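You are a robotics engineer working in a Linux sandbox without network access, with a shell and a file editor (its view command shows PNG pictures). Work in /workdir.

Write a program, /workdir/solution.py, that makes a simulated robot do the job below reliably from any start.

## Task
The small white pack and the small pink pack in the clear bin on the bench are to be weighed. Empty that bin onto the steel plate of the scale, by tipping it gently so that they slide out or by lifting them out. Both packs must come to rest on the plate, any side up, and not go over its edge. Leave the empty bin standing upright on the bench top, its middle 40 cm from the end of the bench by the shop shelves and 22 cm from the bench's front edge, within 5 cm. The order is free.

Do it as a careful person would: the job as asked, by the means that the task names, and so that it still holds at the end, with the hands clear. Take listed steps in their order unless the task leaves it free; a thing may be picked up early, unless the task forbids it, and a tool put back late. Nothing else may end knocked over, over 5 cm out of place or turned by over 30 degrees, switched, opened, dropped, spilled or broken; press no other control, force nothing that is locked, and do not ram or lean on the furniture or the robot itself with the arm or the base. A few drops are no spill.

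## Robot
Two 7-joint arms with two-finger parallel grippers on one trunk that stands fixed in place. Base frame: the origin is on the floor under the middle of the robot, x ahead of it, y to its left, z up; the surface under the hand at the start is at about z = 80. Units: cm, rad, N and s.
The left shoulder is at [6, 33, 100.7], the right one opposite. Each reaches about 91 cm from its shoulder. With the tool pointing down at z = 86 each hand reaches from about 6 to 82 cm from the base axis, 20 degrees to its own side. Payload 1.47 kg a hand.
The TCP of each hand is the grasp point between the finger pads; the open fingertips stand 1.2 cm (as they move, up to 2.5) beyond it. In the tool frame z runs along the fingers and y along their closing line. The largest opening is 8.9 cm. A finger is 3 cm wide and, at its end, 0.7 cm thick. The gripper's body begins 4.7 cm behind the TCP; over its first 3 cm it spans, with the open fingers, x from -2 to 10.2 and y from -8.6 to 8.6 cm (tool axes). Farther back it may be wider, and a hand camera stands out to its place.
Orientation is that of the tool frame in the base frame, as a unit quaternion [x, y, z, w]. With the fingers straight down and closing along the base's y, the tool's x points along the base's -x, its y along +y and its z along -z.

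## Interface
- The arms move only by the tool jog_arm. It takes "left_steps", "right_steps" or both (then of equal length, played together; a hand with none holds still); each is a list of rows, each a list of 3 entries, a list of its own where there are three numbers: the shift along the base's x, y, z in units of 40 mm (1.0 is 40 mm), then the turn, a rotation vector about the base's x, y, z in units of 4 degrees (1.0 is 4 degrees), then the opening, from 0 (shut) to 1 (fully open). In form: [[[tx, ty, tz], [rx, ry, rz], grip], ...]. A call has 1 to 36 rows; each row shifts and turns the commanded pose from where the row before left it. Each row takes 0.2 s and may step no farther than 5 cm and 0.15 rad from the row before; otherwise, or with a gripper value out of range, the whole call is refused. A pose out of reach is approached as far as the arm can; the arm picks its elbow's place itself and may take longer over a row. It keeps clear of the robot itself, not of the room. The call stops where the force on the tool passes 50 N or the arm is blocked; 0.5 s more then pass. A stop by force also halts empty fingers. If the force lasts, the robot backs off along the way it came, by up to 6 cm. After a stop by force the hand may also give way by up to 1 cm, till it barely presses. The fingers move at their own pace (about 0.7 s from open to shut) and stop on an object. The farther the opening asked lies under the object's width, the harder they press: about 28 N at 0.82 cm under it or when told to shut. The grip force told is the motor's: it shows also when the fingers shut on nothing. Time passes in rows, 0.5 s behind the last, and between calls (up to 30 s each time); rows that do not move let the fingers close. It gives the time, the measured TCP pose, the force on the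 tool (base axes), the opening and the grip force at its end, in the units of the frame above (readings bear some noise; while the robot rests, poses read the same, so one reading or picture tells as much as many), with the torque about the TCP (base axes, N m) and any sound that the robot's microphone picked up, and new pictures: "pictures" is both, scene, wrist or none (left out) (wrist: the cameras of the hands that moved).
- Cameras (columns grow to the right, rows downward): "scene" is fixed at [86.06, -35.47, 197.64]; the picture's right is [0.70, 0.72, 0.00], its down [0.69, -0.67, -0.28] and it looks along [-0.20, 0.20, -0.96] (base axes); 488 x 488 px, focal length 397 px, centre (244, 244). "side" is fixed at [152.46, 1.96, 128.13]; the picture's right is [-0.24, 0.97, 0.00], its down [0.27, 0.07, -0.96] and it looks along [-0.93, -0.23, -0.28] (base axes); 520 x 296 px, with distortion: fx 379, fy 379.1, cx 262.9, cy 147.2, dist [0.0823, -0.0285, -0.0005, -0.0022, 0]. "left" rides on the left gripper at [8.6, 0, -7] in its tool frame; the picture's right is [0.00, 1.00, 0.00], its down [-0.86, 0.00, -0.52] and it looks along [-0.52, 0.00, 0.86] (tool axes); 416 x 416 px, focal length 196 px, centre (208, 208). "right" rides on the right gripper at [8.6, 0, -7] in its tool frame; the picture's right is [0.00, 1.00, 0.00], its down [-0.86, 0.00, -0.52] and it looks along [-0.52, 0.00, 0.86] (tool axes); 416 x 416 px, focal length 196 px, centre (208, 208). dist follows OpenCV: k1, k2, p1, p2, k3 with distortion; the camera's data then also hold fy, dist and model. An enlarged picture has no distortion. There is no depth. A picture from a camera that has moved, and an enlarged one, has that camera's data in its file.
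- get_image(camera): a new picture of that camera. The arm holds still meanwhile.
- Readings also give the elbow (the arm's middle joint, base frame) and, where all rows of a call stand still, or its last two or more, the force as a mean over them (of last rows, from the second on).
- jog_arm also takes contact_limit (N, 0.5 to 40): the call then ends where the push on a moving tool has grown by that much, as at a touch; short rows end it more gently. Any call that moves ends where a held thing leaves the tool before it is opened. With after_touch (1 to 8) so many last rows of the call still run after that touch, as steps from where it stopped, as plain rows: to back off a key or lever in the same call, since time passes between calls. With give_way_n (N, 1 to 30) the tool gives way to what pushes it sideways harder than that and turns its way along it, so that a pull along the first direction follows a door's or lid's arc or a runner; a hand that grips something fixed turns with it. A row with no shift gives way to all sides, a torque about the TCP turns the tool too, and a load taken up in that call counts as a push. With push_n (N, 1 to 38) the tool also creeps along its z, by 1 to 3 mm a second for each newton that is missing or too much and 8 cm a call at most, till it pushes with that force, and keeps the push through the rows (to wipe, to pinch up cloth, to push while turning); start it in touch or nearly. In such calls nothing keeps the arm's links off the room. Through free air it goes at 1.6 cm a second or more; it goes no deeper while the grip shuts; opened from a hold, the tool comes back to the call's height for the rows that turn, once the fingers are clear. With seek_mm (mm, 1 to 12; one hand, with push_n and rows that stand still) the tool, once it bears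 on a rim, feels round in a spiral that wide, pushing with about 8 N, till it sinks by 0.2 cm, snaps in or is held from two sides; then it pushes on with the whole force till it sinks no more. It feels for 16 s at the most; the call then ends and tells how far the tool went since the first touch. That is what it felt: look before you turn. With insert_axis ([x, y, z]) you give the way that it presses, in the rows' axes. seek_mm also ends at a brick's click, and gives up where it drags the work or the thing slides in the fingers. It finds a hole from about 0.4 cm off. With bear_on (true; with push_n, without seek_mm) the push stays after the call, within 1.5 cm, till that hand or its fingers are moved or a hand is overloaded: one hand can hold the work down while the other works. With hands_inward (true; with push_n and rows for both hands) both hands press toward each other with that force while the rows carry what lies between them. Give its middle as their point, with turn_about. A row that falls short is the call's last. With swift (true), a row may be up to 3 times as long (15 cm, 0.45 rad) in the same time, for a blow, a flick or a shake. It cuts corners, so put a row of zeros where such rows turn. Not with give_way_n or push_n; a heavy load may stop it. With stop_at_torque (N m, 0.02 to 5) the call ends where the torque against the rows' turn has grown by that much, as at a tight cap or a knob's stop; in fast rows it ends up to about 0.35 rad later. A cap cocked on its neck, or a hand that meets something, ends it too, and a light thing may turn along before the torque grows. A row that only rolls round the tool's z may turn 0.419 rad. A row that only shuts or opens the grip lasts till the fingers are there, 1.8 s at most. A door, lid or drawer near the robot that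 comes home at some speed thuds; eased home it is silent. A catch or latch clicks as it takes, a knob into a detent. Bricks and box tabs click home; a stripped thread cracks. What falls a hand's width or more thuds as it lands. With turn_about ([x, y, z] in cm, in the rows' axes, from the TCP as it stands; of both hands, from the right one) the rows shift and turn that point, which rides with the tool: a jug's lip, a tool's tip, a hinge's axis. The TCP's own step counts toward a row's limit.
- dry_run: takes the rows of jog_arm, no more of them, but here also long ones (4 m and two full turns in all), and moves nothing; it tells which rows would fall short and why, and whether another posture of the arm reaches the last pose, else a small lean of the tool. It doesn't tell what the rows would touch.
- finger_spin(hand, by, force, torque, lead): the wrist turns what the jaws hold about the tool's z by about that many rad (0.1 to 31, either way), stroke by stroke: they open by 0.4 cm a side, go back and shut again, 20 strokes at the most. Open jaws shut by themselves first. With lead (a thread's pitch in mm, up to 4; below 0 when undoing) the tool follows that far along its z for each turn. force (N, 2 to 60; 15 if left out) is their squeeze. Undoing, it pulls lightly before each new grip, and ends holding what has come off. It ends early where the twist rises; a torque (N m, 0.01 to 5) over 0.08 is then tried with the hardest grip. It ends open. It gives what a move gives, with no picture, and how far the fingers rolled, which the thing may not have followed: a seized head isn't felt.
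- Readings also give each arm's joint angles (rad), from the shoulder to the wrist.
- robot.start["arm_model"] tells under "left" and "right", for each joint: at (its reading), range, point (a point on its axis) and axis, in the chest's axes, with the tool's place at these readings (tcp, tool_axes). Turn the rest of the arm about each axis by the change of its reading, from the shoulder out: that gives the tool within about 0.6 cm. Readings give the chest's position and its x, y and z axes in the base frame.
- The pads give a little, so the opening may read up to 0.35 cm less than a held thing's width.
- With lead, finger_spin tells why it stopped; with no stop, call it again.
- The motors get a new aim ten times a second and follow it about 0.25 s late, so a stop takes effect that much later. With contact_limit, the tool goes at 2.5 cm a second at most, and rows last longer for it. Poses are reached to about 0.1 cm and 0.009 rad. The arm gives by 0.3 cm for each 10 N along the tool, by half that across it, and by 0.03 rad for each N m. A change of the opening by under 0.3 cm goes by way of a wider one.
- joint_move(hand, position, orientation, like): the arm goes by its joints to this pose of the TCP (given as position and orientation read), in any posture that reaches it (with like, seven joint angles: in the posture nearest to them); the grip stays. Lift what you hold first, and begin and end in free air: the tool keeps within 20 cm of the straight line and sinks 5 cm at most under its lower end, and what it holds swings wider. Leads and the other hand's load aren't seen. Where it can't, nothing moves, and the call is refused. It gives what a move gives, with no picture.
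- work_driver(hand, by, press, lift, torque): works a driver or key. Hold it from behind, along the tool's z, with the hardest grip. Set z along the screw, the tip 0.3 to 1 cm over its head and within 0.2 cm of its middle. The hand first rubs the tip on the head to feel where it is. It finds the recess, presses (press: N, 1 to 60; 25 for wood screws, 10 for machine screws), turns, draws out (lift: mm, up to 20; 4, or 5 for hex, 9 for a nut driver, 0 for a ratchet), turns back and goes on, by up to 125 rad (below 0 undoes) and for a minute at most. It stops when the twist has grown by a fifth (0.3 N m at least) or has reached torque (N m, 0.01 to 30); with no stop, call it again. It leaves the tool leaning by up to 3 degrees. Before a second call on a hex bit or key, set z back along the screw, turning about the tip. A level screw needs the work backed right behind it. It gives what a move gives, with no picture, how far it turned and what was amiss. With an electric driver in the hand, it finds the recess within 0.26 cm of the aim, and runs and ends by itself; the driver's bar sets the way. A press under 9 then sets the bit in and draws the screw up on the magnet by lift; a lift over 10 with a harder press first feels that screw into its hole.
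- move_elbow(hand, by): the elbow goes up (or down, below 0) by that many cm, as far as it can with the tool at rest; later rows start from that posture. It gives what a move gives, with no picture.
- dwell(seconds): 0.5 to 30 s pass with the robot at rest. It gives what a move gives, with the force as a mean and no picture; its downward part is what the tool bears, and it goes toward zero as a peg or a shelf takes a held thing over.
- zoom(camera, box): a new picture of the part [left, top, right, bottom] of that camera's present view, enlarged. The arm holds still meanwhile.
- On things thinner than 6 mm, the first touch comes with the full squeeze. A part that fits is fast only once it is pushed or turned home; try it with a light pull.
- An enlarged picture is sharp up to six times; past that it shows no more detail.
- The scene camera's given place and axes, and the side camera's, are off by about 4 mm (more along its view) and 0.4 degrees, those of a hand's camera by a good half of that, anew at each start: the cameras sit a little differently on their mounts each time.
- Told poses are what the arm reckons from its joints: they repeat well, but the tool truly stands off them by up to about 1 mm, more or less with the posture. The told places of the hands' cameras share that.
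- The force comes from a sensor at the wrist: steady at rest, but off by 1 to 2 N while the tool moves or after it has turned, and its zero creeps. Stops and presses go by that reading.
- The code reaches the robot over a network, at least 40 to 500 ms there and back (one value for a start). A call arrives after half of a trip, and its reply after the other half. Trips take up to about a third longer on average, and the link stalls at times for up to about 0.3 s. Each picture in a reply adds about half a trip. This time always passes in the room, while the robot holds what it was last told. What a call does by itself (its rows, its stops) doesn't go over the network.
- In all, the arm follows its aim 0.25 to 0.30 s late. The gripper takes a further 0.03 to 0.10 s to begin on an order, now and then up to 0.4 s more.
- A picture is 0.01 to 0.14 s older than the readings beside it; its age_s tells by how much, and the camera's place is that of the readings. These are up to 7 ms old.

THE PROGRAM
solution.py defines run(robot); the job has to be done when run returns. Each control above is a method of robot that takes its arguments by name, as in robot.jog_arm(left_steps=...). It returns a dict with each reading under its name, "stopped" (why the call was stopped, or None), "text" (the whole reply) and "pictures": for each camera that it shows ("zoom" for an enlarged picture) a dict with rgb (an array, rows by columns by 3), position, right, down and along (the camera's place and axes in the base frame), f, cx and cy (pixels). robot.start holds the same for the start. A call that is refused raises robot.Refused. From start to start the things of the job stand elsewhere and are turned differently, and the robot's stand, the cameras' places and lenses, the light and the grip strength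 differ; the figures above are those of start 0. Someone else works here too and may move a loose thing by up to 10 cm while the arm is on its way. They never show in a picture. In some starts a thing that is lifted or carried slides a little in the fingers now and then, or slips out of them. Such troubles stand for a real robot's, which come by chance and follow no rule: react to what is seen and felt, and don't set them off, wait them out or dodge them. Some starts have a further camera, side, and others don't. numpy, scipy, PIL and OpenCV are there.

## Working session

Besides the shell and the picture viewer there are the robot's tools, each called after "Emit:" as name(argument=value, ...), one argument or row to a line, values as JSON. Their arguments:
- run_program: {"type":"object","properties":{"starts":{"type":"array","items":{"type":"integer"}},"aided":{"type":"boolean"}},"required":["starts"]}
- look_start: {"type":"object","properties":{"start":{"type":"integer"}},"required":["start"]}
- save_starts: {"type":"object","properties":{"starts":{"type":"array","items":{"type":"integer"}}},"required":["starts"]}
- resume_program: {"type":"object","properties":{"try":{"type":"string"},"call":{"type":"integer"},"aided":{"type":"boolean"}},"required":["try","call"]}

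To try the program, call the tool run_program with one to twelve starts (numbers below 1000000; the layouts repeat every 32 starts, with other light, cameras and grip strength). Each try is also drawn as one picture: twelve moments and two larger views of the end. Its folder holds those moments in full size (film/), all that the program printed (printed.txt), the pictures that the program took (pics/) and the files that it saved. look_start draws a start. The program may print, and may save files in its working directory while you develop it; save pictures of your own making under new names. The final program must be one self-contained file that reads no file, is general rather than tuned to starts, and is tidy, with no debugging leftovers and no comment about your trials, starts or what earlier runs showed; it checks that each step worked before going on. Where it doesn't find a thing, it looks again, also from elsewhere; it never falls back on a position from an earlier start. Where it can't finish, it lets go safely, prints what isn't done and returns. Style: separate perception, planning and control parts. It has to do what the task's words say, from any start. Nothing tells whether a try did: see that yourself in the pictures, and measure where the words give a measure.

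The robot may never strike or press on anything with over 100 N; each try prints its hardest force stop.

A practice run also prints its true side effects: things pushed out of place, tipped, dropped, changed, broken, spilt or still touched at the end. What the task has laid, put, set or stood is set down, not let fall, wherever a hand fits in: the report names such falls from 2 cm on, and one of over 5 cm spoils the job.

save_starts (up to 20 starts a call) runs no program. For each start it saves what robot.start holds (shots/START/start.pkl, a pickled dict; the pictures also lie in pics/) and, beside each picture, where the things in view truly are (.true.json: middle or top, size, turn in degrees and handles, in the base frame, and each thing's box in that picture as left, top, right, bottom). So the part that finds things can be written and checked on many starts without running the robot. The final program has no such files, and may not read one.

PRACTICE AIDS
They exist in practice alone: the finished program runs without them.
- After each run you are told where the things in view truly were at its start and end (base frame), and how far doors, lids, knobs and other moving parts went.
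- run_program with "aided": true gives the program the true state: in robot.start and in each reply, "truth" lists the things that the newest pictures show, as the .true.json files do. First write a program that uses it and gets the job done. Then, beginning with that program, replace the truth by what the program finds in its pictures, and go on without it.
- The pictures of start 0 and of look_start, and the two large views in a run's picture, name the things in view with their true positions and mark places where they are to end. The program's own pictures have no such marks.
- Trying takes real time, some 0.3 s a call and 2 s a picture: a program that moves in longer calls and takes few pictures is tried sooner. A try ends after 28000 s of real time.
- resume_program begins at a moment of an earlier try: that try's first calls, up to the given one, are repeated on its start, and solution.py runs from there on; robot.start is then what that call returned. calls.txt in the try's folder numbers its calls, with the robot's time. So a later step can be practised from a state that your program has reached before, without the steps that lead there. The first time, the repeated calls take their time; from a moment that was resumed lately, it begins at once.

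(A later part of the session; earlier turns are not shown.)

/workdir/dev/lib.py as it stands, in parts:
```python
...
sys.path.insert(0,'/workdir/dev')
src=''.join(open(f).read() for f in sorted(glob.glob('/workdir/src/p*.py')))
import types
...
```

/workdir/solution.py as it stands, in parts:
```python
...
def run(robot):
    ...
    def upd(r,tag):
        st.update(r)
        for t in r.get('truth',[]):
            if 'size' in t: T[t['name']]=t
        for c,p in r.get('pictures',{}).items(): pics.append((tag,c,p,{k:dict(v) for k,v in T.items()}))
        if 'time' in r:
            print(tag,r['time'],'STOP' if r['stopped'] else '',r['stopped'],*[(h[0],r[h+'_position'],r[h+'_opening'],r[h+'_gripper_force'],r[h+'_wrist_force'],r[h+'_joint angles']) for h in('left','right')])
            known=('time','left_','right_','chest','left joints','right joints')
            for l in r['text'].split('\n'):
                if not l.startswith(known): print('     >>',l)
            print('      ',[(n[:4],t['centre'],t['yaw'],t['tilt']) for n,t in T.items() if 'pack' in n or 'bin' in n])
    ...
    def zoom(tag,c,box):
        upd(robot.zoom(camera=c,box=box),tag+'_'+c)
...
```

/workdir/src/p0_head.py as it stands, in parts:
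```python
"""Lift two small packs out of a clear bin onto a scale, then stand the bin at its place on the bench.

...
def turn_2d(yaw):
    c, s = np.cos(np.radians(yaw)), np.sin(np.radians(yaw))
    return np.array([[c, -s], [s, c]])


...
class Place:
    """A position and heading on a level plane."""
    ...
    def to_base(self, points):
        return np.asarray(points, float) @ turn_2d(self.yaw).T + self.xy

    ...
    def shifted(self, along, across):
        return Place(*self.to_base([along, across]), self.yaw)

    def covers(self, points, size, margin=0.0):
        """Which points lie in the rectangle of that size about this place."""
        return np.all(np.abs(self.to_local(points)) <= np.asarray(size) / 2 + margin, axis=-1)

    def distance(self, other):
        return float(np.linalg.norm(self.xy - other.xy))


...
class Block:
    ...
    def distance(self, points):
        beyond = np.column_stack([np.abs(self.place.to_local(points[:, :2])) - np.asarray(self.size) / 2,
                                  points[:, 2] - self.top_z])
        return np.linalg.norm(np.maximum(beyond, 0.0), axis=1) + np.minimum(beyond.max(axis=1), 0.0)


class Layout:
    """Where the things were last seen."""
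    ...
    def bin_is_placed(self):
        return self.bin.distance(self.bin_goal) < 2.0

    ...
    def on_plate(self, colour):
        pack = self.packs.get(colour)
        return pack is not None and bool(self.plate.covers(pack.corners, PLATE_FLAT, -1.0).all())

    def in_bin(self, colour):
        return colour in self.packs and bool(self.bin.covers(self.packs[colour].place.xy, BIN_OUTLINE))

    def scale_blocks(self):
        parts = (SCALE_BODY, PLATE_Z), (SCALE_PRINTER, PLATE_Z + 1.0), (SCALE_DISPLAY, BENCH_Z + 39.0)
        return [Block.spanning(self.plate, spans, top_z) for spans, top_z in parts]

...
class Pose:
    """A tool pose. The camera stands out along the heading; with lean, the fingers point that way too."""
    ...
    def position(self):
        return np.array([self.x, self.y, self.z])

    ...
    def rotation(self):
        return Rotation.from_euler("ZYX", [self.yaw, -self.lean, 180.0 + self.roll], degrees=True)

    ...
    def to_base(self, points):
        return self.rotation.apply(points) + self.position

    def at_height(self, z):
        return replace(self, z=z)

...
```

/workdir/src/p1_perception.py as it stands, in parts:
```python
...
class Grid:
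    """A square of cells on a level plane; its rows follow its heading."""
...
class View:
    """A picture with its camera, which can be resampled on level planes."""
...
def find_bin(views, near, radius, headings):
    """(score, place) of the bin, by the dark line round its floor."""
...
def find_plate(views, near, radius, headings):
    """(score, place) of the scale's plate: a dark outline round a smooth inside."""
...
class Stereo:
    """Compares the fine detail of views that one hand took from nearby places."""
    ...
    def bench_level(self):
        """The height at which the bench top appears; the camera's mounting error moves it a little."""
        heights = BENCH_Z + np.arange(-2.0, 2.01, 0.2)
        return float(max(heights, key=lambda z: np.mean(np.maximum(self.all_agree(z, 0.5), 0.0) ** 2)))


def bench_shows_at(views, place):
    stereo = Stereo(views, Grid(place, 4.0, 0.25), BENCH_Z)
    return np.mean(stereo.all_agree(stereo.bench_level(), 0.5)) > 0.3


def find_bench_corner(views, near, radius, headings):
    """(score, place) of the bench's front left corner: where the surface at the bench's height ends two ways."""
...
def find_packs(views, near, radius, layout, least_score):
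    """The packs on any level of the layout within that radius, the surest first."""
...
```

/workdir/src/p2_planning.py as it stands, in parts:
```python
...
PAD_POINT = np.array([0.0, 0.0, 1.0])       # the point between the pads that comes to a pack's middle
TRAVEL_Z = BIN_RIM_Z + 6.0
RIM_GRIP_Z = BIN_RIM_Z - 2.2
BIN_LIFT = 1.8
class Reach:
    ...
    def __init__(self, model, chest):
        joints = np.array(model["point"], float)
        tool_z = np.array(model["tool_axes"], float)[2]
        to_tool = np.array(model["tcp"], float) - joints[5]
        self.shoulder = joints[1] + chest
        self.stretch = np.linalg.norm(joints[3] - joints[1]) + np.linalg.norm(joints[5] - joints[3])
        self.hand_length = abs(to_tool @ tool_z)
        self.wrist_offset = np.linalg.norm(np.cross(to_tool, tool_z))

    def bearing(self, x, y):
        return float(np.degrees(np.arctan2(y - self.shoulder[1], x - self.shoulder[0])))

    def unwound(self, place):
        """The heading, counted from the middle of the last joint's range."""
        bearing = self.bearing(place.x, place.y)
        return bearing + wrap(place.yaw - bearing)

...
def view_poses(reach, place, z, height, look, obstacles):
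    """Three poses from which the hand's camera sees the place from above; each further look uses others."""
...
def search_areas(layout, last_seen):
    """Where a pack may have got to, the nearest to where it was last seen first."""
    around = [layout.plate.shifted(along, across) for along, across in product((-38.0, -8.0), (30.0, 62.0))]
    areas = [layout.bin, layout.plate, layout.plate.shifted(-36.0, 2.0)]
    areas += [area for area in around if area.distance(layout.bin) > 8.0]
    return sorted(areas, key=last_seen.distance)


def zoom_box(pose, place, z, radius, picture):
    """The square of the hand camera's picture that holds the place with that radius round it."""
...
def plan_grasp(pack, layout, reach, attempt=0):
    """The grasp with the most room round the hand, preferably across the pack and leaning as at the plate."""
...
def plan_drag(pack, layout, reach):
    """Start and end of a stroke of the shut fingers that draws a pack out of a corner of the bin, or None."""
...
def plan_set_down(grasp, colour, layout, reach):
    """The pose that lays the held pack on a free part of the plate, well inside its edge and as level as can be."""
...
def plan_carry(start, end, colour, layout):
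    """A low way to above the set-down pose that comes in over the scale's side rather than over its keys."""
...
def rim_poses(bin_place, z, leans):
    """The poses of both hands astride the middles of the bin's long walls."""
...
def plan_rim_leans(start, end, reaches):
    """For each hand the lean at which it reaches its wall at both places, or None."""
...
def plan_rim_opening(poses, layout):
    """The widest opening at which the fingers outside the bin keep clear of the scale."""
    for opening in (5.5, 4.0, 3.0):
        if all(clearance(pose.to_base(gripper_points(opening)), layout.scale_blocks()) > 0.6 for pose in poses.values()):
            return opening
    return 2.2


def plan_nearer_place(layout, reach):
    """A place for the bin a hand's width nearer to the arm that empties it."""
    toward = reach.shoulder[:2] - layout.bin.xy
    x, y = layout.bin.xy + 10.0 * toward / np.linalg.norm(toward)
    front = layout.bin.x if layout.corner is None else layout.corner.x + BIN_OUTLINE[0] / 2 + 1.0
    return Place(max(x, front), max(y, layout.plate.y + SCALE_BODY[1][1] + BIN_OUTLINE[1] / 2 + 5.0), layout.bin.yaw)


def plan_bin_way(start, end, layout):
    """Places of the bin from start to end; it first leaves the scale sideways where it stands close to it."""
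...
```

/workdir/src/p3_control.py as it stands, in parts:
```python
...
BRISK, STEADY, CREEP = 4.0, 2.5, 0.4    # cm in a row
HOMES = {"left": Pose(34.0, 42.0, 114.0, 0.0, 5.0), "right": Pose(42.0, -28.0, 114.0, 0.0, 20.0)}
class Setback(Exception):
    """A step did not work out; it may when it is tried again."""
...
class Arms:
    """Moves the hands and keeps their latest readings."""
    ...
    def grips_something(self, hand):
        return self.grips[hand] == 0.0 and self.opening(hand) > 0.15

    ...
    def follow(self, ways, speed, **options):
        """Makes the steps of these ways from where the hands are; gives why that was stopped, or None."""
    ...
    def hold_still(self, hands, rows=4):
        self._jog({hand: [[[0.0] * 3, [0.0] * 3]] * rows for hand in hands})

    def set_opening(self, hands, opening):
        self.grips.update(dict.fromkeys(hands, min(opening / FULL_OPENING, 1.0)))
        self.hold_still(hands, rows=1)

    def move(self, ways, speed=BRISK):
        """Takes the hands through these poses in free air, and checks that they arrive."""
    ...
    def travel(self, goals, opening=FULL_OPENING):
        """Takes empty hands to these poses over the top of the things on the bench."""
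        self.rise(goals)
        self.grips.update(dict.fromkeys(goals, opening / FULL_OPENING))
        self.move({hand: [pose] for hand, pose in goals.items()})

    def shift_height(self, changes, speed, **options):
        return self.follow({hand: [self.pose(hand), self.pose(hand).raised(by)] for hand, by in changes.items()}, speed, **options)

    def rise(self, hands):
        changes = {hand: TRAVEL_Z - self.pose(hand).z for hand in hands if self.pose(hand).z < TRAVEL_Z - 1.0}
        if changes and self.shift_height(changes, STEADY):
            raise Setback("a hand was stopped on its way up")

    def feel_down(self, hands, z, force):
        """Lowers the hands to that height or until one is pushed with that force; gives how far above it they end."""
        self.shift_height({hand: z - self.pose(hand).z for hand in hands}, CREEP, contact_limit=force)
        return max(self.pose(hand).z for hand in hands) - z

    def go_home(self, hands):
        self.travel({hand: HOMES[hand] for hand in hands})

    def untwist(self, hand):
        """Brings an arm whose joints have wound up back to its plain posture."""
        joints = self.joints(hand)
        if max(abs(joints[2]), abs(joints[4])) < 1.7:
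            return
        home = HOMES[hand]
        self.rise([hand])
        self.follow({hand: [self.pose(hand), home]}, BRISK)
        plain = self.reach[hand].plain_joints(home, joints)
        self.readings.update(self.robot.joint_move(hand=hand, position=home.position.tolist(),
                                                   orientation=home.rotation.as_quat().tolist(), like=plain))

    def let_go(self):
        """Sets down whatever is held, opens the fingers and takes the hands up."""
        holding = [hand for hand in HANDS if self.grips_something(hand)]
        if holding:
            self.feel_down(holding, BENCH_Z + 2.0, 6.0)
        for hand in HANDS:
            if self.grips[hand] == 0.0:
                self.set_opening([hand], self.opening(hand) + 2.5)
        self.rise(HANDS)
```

```bash
cd /workdir && python - <<'E'
p='src/p2_planning.py'; s=open(p).read()
s=s.replace('''        self.wrist_offset = np.linalg.norm(np.cross(to_tool, tool_z))
''','''        self.wrist_offset = np.linalg.norm(np.cross(to_tool, tool_z))
        self.sense = float(np.sign(np.array(model["axis"][6], float) @ tool_z))
''')
s=s.replace('''    def unwound(self, place):''','''    def heading_at(self, x, y, last_joint):
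        """Roughly the heading of the hand at that point and angle of its last joint."""
        return self.bearing(x, y) - self.sense * np.degrees(last_joint)

    def plain_joints(self, pose):
        """Roughly the joint angles that reach the pose with the elbow up and nothing twisted."""
        turn = self.sense * np.radians(self.bearing(pose.x, pose.y))
        return [float(turn), -0.5, 0.0, 2.1, 0.0, 1.2, float(turn - self.sense * np.radians(pose.yaw))]

    def unwound(self, place):''')
open(p,'w').write(s)
p='src/p3_control.py'; s=open(p).read()
s=s.replace('''        plain = self.reach[hand].plain_joints(home, joints)
        self.readings.update(self.robot.joint_move(hand=hand, position=home.position.tolist(),
                                                   orientation=home.rotation.as_quat().tolist(), like=plain))
''','''        self.readings.update(self.robot.joint_move(hand=hand, position=home.position.tolist(),
                                                   orientation=home.rotation.as_quat().tolist(),
                                                   like=self.reach[hand].plain_joints(home)))
''')
open(p,'w').write(s)
E
cat > src/p4_lookout.py <<'E'

# ======================================================================================
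# Looking: takes the cameras to where they see, and keeps the layout up to date
# ======================================================================================

SLIGHT_TURNS = np.arange(-15.0, 15.1, 3.0)
ANY_TURNS = np.arange(-45.0, 45.1, 3.0)
WORK_AREA = Place(60.0, -10.0)
CLOSE_RADIUS, WIDE_RADIUS = 11.0, 23.0
SURE_OUTLINE = 0.42     # an outline needs three of its sides for this score


class Lookout:
    def __init__(self, robot, arms, layout):
        self.robot, self.arms, self.layout = robot, arms, layout
        self.height_error = 0.0     # of the right hand's camera

    def view(self, camera):
        picture = self.robot.get_image(camera=camera)["pictures"][camera]
        return View(picture, camera in HANDS, self.height_error if camera == "right" else 0.0)

    def scan(self, place, radius, look):
        """Three enlarged views of the place by the right hand's camera."""
        layout, views = self.layout, []
        z = PLATE_Z if layout.plate.covers(place.xy, PLATE_OUTLINE) else BENCH_Z
        height = 30.0 if radius <= CLOSE_RADIUS else 38.0
        for pose in view_poses(self.arms.reach["right"], place, z, height, look, layout.scale_blocks()):
            self.arms.travel({"right": pose})
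            box = zoom_box(pose, place, z + 1.5, radius + 1.0, self.robot.start["pictures"]["right"])
            views.append(View(self.robot.zoom(camera="right", box=box)["pictures"]["zoom"], True, self.height_error))
        return views

    def locate_corner(self, look):
        """Goes left along the bench, as far as it is seen to reach, until its corner shows."""
        home = HOMES["left"]
        baseline = turn_2d(-45.0 - 90.0 * look) @ [4.0, 0.0]
        for y in home.y + np.arange(0.0, 31.0, 10.0):
            views = []
            for dx, dy in (baseline, -baseline):
                self.arms.travel({"left": replace(home, x=home.x + dx, y=y + dy, z=home.z - 3.0 * (look % 3))})
                views.append(self.view("left"))
            score, corner = find_bench_corner(views, Place(home.x, y + 12.0), 36.0, SLIGHT_TURNS)
            if score > 0.55:
                self.layout.corner = corner
                self.arms.go_home(["left"])
                return
            if not bench_shows_at(views, Place(home.x + 8.0, y + 26.0)):
                break
        raise Setback("the bench's corner does not show")

    def locate_plate(self, look):
        _, guess = find_plate([self.view("scene")], WORK_AREA, 50.0, SLIGHT_TURNS)
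        headings = ANY_TURNS if look else SLIGHT_TURNS
        for y in (np.clip(guess.y + 4.0, -55.0, 10.0), -45.0, -20.0, 5.0):
            station = Pose(float(np.clip(guess.x - 22.0, 40.0, 56.0)), y, 116.0 - 3.0 * (look % 3), 0.0, 35.0)
            self.arms.travel({"right": station})
            score, plate = find_plate([self.view("right")], Place(station.x + 18.0, y), 22.0, headings)
            if score > SURE_OUTLINE - 0.05:
                self.layout.plate = plate
                return
        raise Setback("the scale's plate does not show")

    def locate_bin(self, look):
        """Finds the bin and, roughly, the packs in it."""
        layout = self.layout
        _, guess = find_bin([self.view("scene")], WORK_AREA.shifted(-10.0, 15.0), 45.0, ANY_TURNS)
        for place in (guess, *(layout.plate.shifted(-30.0, across) for across in (40.0, 65.0))):
            self.height_error = 0.0
            views = self.scan(replace(place, yaw=0.0), WIDE_RADIUS, look)
            self.height_error = Stereo(views, Grid(place, WIDE_RADIUS, 0.25), BENCH_Z).bench_level() - BENCH_Z
            for view in views:
                view.position[2] -= self.height_error
            score, found = find_bin([*views, self.view("right")], place, 20.0, ANY_TURNS)
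            if score > SURE_OUTLINE:
                layout.bin = found
                for pack in find_packs(views, place, WIDE_RADIUS, layout, 0.03):
                    layout.packs.setdefault(pack.colour, pack)
                return
        raise Setback("the bin does not show")

    def refit_bin(self, views):
        """Follows the bin if it has moved; tells whether it shows."""
        score, found = find_bin(views, self.layout.bin, 13.0, ANY_TURNS)
        if score > SURE_OUTLINE:
            self.layout.bin = found
        return score > SURE_OUTLINE

    def look_at_bin(self, look):
        pose = view_poses(self.arms.reach["right"], self.layout.bin, BENCH_Z, 38.0, look, self.layout.scale_blocks())[2]
        self.arms.travel({"right": pose})
        if not self.refit_bin([self.view("right")]):
            self.locate_bin(look)

    def look_closely(self, place, look):
        """Renews what is known of the packs near the place, and of the bin or the plate under them."""
        layout, place = self.layout, replace(place, yaw=0.0)
        views = self.scan(place, CLOSE_RADIUS, look)
        overview = [self.view("right")]
        if layout.bin.covers(place.xy, BIN_OUTLINE, 12.0):
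            self.refit_bin(overview)
        if layout.plate.covers(place.xy, PLATE_OUTLINE):
            score, plate = find_plate(overview, layout.plate, 12.0, layout.plate.yaw + SLIGHT_TURNS)
            if score > SURE_OUTLINE:
                layout.plate = plate
        layout.packs = {colour: pack for colour, pack in layout.packs.items() if pack.place.distance(place) > CLOSE_RADIUS - 4.0}
        for pack in find_packs(views, place, CLOSE_RADIUS, layout, 0.05):
            known = layout.packs.get(pack.colour)
            if known is None or pack.score > known.score:
                layout.packs[pack.colour] = pack

    def guesses(self, colour, look):
        """Places where the pack may be: where it was last seen, then what wider scans suggest."""
        layout = self.layout
        last_seen = layout.packs[colour].place if colour in layout.packs else layout.bin
        if colour in layout.packs:
            yield last_seen
        for area in search_areas(layout, last_seen):
            area = replace(area, yaw=0.0)
            views = self.scan(area, WIDE_RADIUS, look)
            packs = find_packs(views, area, WIDE_RADIUS, layout, 0.03)
            yield from [pack.place for pack in packs if pack.colour == colour][:2]

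    def locate_pack(self, colour, look):
        for guess in self.guesses(colour, look):
            for _ in range(2):
                self.layout.packs.pop(colour, None)
                self.look_closely(guess, look)
                pack = self.layout.packs.get(colour)
                if pack is None:
                    break
                if pack.place.distance(guess) < 5.0:
                    return pack
                guess = pack.place
        raise Setback(f"the {colour} pack does not show")
E
cat > src/p5_job.py <<'E'

# ======================================================================================
# The job
# ======================================================================================

MOST_TRIES = 6          # of each step
LEAST_PACK_SPAN = 2.3
WALL_SPANS = (0.15, 1.0)
LEAST_BIN_WEIGHT = 4.0


class Job:
    def __init__(self, robot):
        self.robot = robot
        self.layout = Layout()
        self.arms = Arms(robot)
        self.lookout = Lookout(robot, self.arms, self.layout)
        self.checked = False

    def open_steps(self):
        """What can be done next, by name, from what was last seen."""
        layout, steps = self.layout, {}
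        if layout.corner is None:
            steps["find the bench's corner"] = self.lookout.locate_corner
        if layout.plate is None:
            return {**steps, "find the scale": self.lookout.locate_plate}
        if layout.bin is None:
            return {**steps, "find the bin": self.lookout.locate_bin}
        for colour in COLOURS:
            if not layout.on_plate(colour):
                steps[f"lay the {colour} pack on the plate"] = partial(self.lay_on_plate, colour)
        if layout.corner is not None and not layout.bin_is_placed() and not any(map(layout.in_bin, COLOURS)):
            steps["stand the bin at its place"] = self.place_bin
        if not steps and not self.checked:
            steps["check the result"] = self.check_result
        return steps

    def work(self):
        """Works through the open steps, the least often tried first; gives those that remain."""
        tries = Counter()
        while steps := {name: step for name, step in self.open_steps().items() if tries[name] < MOST_TRIES}:
            name = min(steps, key=lambda name: tries[name] // 2)
            try:
                self.arms.get_ready()
                steps[name](tries[name])
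            except (Setback, self.robot.Refused) as setback:
                print(f"Could not yet {name}: {setback}.")
                self.arms.let_go()
            tries[name] += 1
        return list(self.open_steps())

    def check_result(self, look):
        for colour in COLOURS:
            self.lookout.locate_pack(colour, look)
        self.lookout.look_at_bin(look)
        self.checked = True

    # ---- the packs

    def lay_on_plate(self, colour, attempt):
        layout, reach = self.layout, self.arms.reach["right"]
        self.checked = False
        pack = self.lookout.locate_pack(colour, attempt)
        if layout.on_plate(colour):
            return
        grasp = plan_grasp(pack, layout, reach, attempt // 2)
        if grasp is None:
            self.make_reachable(pack, attempt)
            return
        target = plan_set_down(grasp, colour, layout, reach)
        if target is None:
            raise Setback("no free place on the plate is in reach")
        self.pick_up(grasp)
        try:
            self.carry(colour, plan_carry(grasp.pose, target, colour, layout))
        except Setback:
            self.put_back(grasp)
            raise
        self.set_down(target)
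        layout.packs[colour] = replace(pack, place=Place(target.x, target.y))
        self.lookout.locate_pack(colour, attempt)
        if not layout.on_plate(colour):
            raise Setback("the pack does not lie on the plate")

    def holds_pack(self):
        return self.arms.grips_something("right") and self.arms.opening("right") > LEAST_PACK_SPAN

    def pick_up(self, grasp):
        arms = self.arms
        arms.travel({"right": grasp.pose.at_height(TRAVEL_Z)}, grasp.opening)
        short = arms.feel_down(["right"], grasp.pose.z, 6.0)
        if short > 1.2:
            raise Setback("the hand met something above the pack")
        if short > 0.2:
            arms.shift_height({"right": 0.3}, CREEP)
        arms.set_opening(["right"], 0.0)
        if not self.holds_pack():
            arms.set_opening(["right"], grasp.opening)
            raise Setback("the fingers did not close on the pack")

    def carry(self, colour, way):
        try:
            self.arms.move({"right": way[:1]}, STEADY)
            if self.holds_pack():
                self.arms.move({"right": way[1:]}, STEADY)
        finally:
            hand = self.arms.pose("right")
            self.layout.packs[colour] = replace(self.layout.packs[colour], place=Place(hand.x, hand.y))
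        if not self.holds_pack():
            raise Setback("the pack slipped out of the fingers")

    def put_back(self, grasp):
        if self.holds_pack():
            self.arms.rise(["right"])
            self.arms.move({"right": [grasp.pose.at_height(TRAVEL_Z)]}, STEADY)
            self.set_down(grasp.pose)

    def set_down(self, pose):
        """Lowers the pack until it touches, and lets go. A touch far too high is felt for once more."""
        arms = self.arms
        if arms.feel_down(["right"], pose.z - 0.7, 3.0) > 2.2 and self.holds_pack():
            arms.feel_down(["right"], pose.z - 0.7, 4.0)
        arms.set_opening(["right"], max(arms.opening("right"), PACK_WIDTH) + 2.0)
        arms.rise(["right"])

    def make_reachable(self, pack, attempt):
        """Draws a pack out of a corner of the bin, or brings the bin nearer if the pack is too far away."""
        arms, reach = self.arms, self.arms.reach["right"]
        if not self.layout.in_bin(pack.colour):
            raise Setback("the hand has no room to take the pack")
        stroke = plan_drag(pack, self.layout, reach)
        if stroke is None:
            self.move_bin(plan_nearer_place(self.layout, reach), attempt)
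            return
        start, end = stroke
        arms.travel({"right": start.at_height(TRAVEL_Z)}, 0.0)
        if arms.feel_down(["right"], start.z - 1.0, 3.0) > 2.5:
            raise Setback("the hand met something above the pack")
        arms.follow({"right": [start, end]}, CREEP, contact_limit=12.0)
        arms.rise(["right"])

    # ---- the bin

    def place_bin(self, attempt):
        self.checked = False
        self.move_bin(self.layout.bin_goal, attempt)
        if not self.layout.bin_is_placed():
            raise Setback("the bin does not stand at its place")

    def move_bin(self, goal, look):
        """Carries the bin by both long walls, just above the bench, and looks where it then stands."""
        arms = self.arms
        self.lookout.look_at_bin(look)
        leans, opening = self.straddle_bin(goal)
        way = [rim_poses(place, RIM_GRIP_Z, leans) for place in plan_bin_way(self.layout.bin, goal, self.layout)]
        grip_z = arms.pose("right").z
        try:
            self.lift_bin()
            stopped = arms.follow({hand: [poses[hand] for poses in way] for hand in HANDS}, STEADY)
            if stopped:
                raise Setback(f"the carrying was stopped: {stopped}")
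        finally:
            self.lower_bin(grip_z)
            middle = np.mean([arms.pose(hand).to_base(PAD_POINT)[:2] for hand in HANDS], axis=0)
            self.layout.bin = Place(*middle, arms.pose("right").yaw)
            arms.set_opening(HANDS, opening)
            arms.rise(HANDS)
        arms.go_home(["left"])
        self.lookout.look_at_bin(look)

    def straddle_bin(self, goal):
        """Brings the open hands down astride the bin's long walls; gives their leans and opening."""
        arms, layout = self.arms, self.layout
        for _ in range(3):
            seen = layout.bin
            leans = plan_rim_leans(seen, goal, arms.reach)
            if leans is None:
                raise Setback("the bin's walls are out of reach")
            arms.travel(rim_poses(seen, TRAVEL_Z + 6.0, leans))
            self.lookout.refit_bin([self.lookout.view(hand) for hand in HANDS])
            if layout.bin.distance(seen) < 1.5:
                break
        opening = plan_rim_opening(rim_poses(layout.bin, RIM_GRIP_Z, leans), layout)
        arms.travel(rim_poses(layout.bin, TRAVEL_Z - 1.0, leans), opening)
        if arms.feel_down(HANDS, RIM_GRIP_Z, 6.0) > 0.6:
            raise Setback("a hand met something above the bin's wall")
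        return leans, opening

    def lift_bin(self):
        arms = self.arms
        arms.hold_still(HANDS)
        unloaded = sum(map(arms.upward_force, HANDS))
        arms.set_opening(HANDS, 0.0)
        if not all(WALL_SPANS[0] < arms.opening(hand) < WALL_SPANS[1] for hand in HANDS):
            raise Setback("the fingers did not close on both walls")
        stopped = arms.shift_height(dict.fromkeys(HANDS, BIN_LIFT), CREEP)
        arms.hold_still(HANDS)
        if stopped or not all(map(arms.grips_something, HANDS)) or unloaded - sum(map(arms.upward_force, HANDS)) < LEAST_BIN_WEIGHT:
            raise Setback("the bin did not come up in both hands")

    def lower_bin(self, grip_z):
        """Lowers the bin onto the bench; where it has slid in one hand, the other side follows alone."""
        arms = self.arms
        if arms.pose("right").z > grip_z + 0.3 and arms.feel_down(HANDS, grip_z - 0.1, 8.0) > 0.5:
            arms.feel_down([min(HANDS, key=arms.upward_force)], grip_z - 0.1, 6.0)


def run(robot):
    job = Job(robot)
    undone = job.work()
    job.arms.go_home(HANDS)
    if undone:
        print("Not done: " + "; ".join(undone) + ".")
    else:
        print("Both packs lie on the plate, and the empty bin stands at its place.")
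E
python - <<'E'
p='/workdir/src/p3_control.py'; s=open(p).read()
s=s.replace('''    def let_go(self):''','''    def get_ready(self):
        """Makes both arms ready for a step: plain postures, the left hand out of the way."""
        for hand in HANDS:
            self.untwist(hand)
        astray = [hand for hand in HANDS if abs(self.pose(hand).yaw) > 120.0]
        if np.linalg.norm(self.pose("left").vector - HOMES["left"].vector) > 3.0:
            astray.append("left")
        if astray:
            self.go_home(astray)

    def let_go(self):''')
open(p,'w').write(s)
E
cat > dev/harness.py <<'E'

# ---------------- dev harness (not part of the final program) ----------------
import pickle as _pk, time as _time, traceback as _tb
_DEV=dict(__DEVOPTS__)
_log=None
def _L(*a):
    _log.write(' '.join(map(str,a))+'\n'); _log.flush()
def _r(v): return np.round(v,2).tolist()
def _fmt(x):
    if isinstance(x,Place): return '(%.1f,%.1f,%.1f)'%(x.x,x.y,x.yaw)
    if isinstance(x,Pose): return 'P(%.1f,%.1f,%.1f,%.0f,%.0f)'%(x.x,x.y,x.z,x.yaw,x.lean)
    if isinstance(x,Pack): return '%s%s w%.1f z%.1f s%.2f'%(x.colour,_fmt(x.place),x.width,x.foot_z,x.score)
    if isinstance(x,Grasp): return 'G[%s span %.1f open %.1f]'%(_fmt(x.pose),x.span,x.opening)
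    if isinstance(x,(list,tuple)): return '['+', '.join(map(_fmt,x[:8]))+']'
    if isinstance(x,float): return '%.2f'%x
    return str(x)
_calls=[]; _T={}
def _trace(name):
    f=globals()[name]
    def g(*a,**k):
        t=_time.time(); r=f(*a,**k); _L('  *',name,_fmt(r),'%.1fs'%(_time.time()-t))
        if name.startswith('find_') and _DEV.get('rec'):
            _calls.append((name,[[dict(v.raw,height_error=v.raw['position'][2]-v.position[2]) for v in a[0]]]+[({k:_plain(v) for k,v in vars(x).items()} if isinstance(x,Layout) else _plain(x)) for x in a[1:]],{k:dict(v) for k,v in _T.items()}))
        return r
    globals()[name]=g
def _plain(x):
    if isinstance(x,Place): return ('Place',x.x,x.y,x.yaw)
    if isinstance(x,dict): return {}
    return x
for _n in('find_bin','find_plate','find_bench_corner','find_packs','bench_shows_at','plan_grasp','plan_set_down','plan_drag','plan_rim_leans','plan_rim_opening'): _trace(_n)
_vi=View.__init__
def _vi2(self,picture,on_hand,height_error=0.0):
    _vi(self,picture,on_hand,height_error); self.raw=dict(picture,on_hand=on_hand)
View.__init__=_vi2
class _Robot:
    def __init__(s,r): s.r=r; s.start=r.start; s.Refused=r.Refused; s.n=0; s.note(r.start); s.hook=None
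    def note(s,r):
        seen=[]
        for t in r.get('truth',[]):
            if 'size' in t or 'platter' in t['name']:
                if 'pack' in t['name'] or 'bin' in t['name']:
                    o=_T.get(t['name'])
                    if o is None or np.abs(np.subtract(o['centre'],t['centre'])).max()>0.3 or abs(o['yaw']-t['yaw'])>3: seen.append((t['name'][:4],t['centre'],t['yaw'],t['tilt']))
                _T[t['name']]=t
        if seen: _L('  TRUTH',seen)
    def __getattr__(s,name):
        def call(**k):
            if s.hook: k=s.hook(name,k) or k
            r=getattr(s.r,name)(**k); s.n+=1
            if 'time' in r:
                hs=[h for h in HANDS if h+'_steps' in k or k.get('hand')==h]
                _L(s.n,name,r['time'],{a:b for a,b in k.items() if a in('contact_limit',)} or '',*[(h[0],len(k.get(h+'_steps',[])),r[h+'_position'],r[h+'_opening'],r[h+'_wrist_force'],np.round(r[h+'_joint angles'],1).tolist()) for h in hs])
                for l in r['text'].split('\n'):
                    if not l.startswith(('time','left_','right_','chest','left joints','right joints')): _L('     >>',l[:200])
            else: _L(s.n,name,k)
            s.note(r)
            return r
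        return call
_run=run; _print=print
def print(*a): _L('PRINT',*a); _print(*a)
def run(robot):
    global _log
    _log=open('log.txt','w'); R=_Robot(robot)
    try:
        if '_inject' in globals(): _inject(R)
        _run(R)
    except Exception:
        _L(_tb.format_exc()); raise
    finally:
        if _DEV.get('rec'): _pk.dump(_calls,open('calls.pkl','wb'))
E
cat > dev/build.py <<'E'
import sys,glob
src=''.join(open(f).read().rstrip('\n')+'\n\n' for f in sorted(glob.glob('/workdir/src/p*.py'))).rstrip('\n')+'\n'
import re
src=re.sub(r'\n{4,}','\n\n\n',src)
if len(sys.argv)>1:
    src+=open('/workdir/dev/harness.py').read().replace('__DEVOPTS__','rec=%s'%('rec' in sys.argv))
    for a in sys.argv[1:]:
        if a.endswith('.py'): src+=open(a).read()
open('/workdir/solution.py','w').write(src)
compile(src,'s','exec')
print(len(src.split('\n')),'lines')
E
python dev/build.py dev rec; python -m pyflakes solution.py 2>&1 | head
```

```text
1313 lines
python3.13: No module named pyflakes
```

Emit:
run_program(
  starts=[0],
  aided=true,
)

```text
start 0: the program ran to its end; ended at 177 s after 101 calls; force stops 0; side effects: none; picture: runs/009_start0/film.png
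truly, at the start (base frame, cm): milk biscuit pack middle [38.7, -7.0, 81.9], turned -90.0 degrees; scale platter top [78.0, -44.0, 89.1], turned -90.0 degrees; peach biscuit pack middle [51.7, -7.0, 81.9], turned -90.0 degrees; rose cake bin middle [44.6, -7.0, 86.2], turned -90.0 degrees; weighing bench top [36.0, -21.0, 80.0], turned -90.0 degrees; bars key middle [59.2, -31.9, 88.0], slid to -0.0 (shut 0.0, open 0.3); bags key middle [59.2, -36.8, 88.0], slid to -0.0 (shut 0.0, open 0.3); crackers key middle [59.2, -41.8, 88.0], slid to -0.0 (shut 0.0, open 0.3); calculator middle [31.7, -45.0, 81.0], turned -90.0 degrees
truly, at the end (base frame, cm): milk biscuit pack middle [75.3, -38.6, 90.6], turned -91.0 degrees; scale platter top [78.0, -44.0, 89.1], turned -90.0 degrees; peach biscuit pack middle [75.9, -49.1, 90.6], turned -90.0 degrees; rose cake bin middle [43.9, 29.3, 86.2], turned -92.0 degrees; weighing bench top [36.0, -21.0, 80.0], turned -90.0 degrees; bars key middle [59.2, -31.9, 88.0], slid to -0.0 (shut 0.0, open 0.3); bags key middle [59.2, -36.8, 88.0], slid to -0.0 (shut 0.0, open 0.3); crackers key middle [59.2, -41.8, 88.0], slid to -0.0 (shut 0.0, open 0.3); tare key middle [59.2, -46.7, 88.0], slid to -0.0 (shut 0.0, open 0.3); calculator middle [31.7, -45.0, 81.0], turned -90.0 degrees; print key middle [59.2, -51.7, 88.0], slid to -0.0 (shut 0.0, open 0.3); scale power switch middle [60.4, -56.3, 88.5], slid to 2.4 (shut 0.0, open 2.4)
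truly, parts that move: bars key slides from 0 (shut) to 3 (open) mm: -0 at the start, -0 to -0 on the way, -0 at the end; bags key slides from 0 (shut) to 3 (open) mm: -0 at the start, -0 to -0 on the way, -0 at the end; crackers key slides from 0 (shut) to 3 (open) mm: -0 at the start, -0 to -0 on the way, -0 at the end; tare key slides from 0 (shut) to 3 (open) mm: -0 at the start, -0 to -0 on the way, -0 at the end; print key slides from 0 (shut) to 3 (open) mm: -0 at the start, -0 to -0 on the way, -0 at the end; scale power switch slides from 0 (shut) to 24 (open) mm: 24 at the start, 24 to 24 on the way, 24 at the end; scale platter slides from -2 (shut) to 6 (open) mm: 0 at the start, 0 to 0.1 on the way, 0 at the end; label roll lid turns from 0 (shut) to 105 (open) degrees: -0 at the start, -0 to -0 on the way, -0 at the end
Both packs lie on the plate, and the empty bin stands at its place.
```

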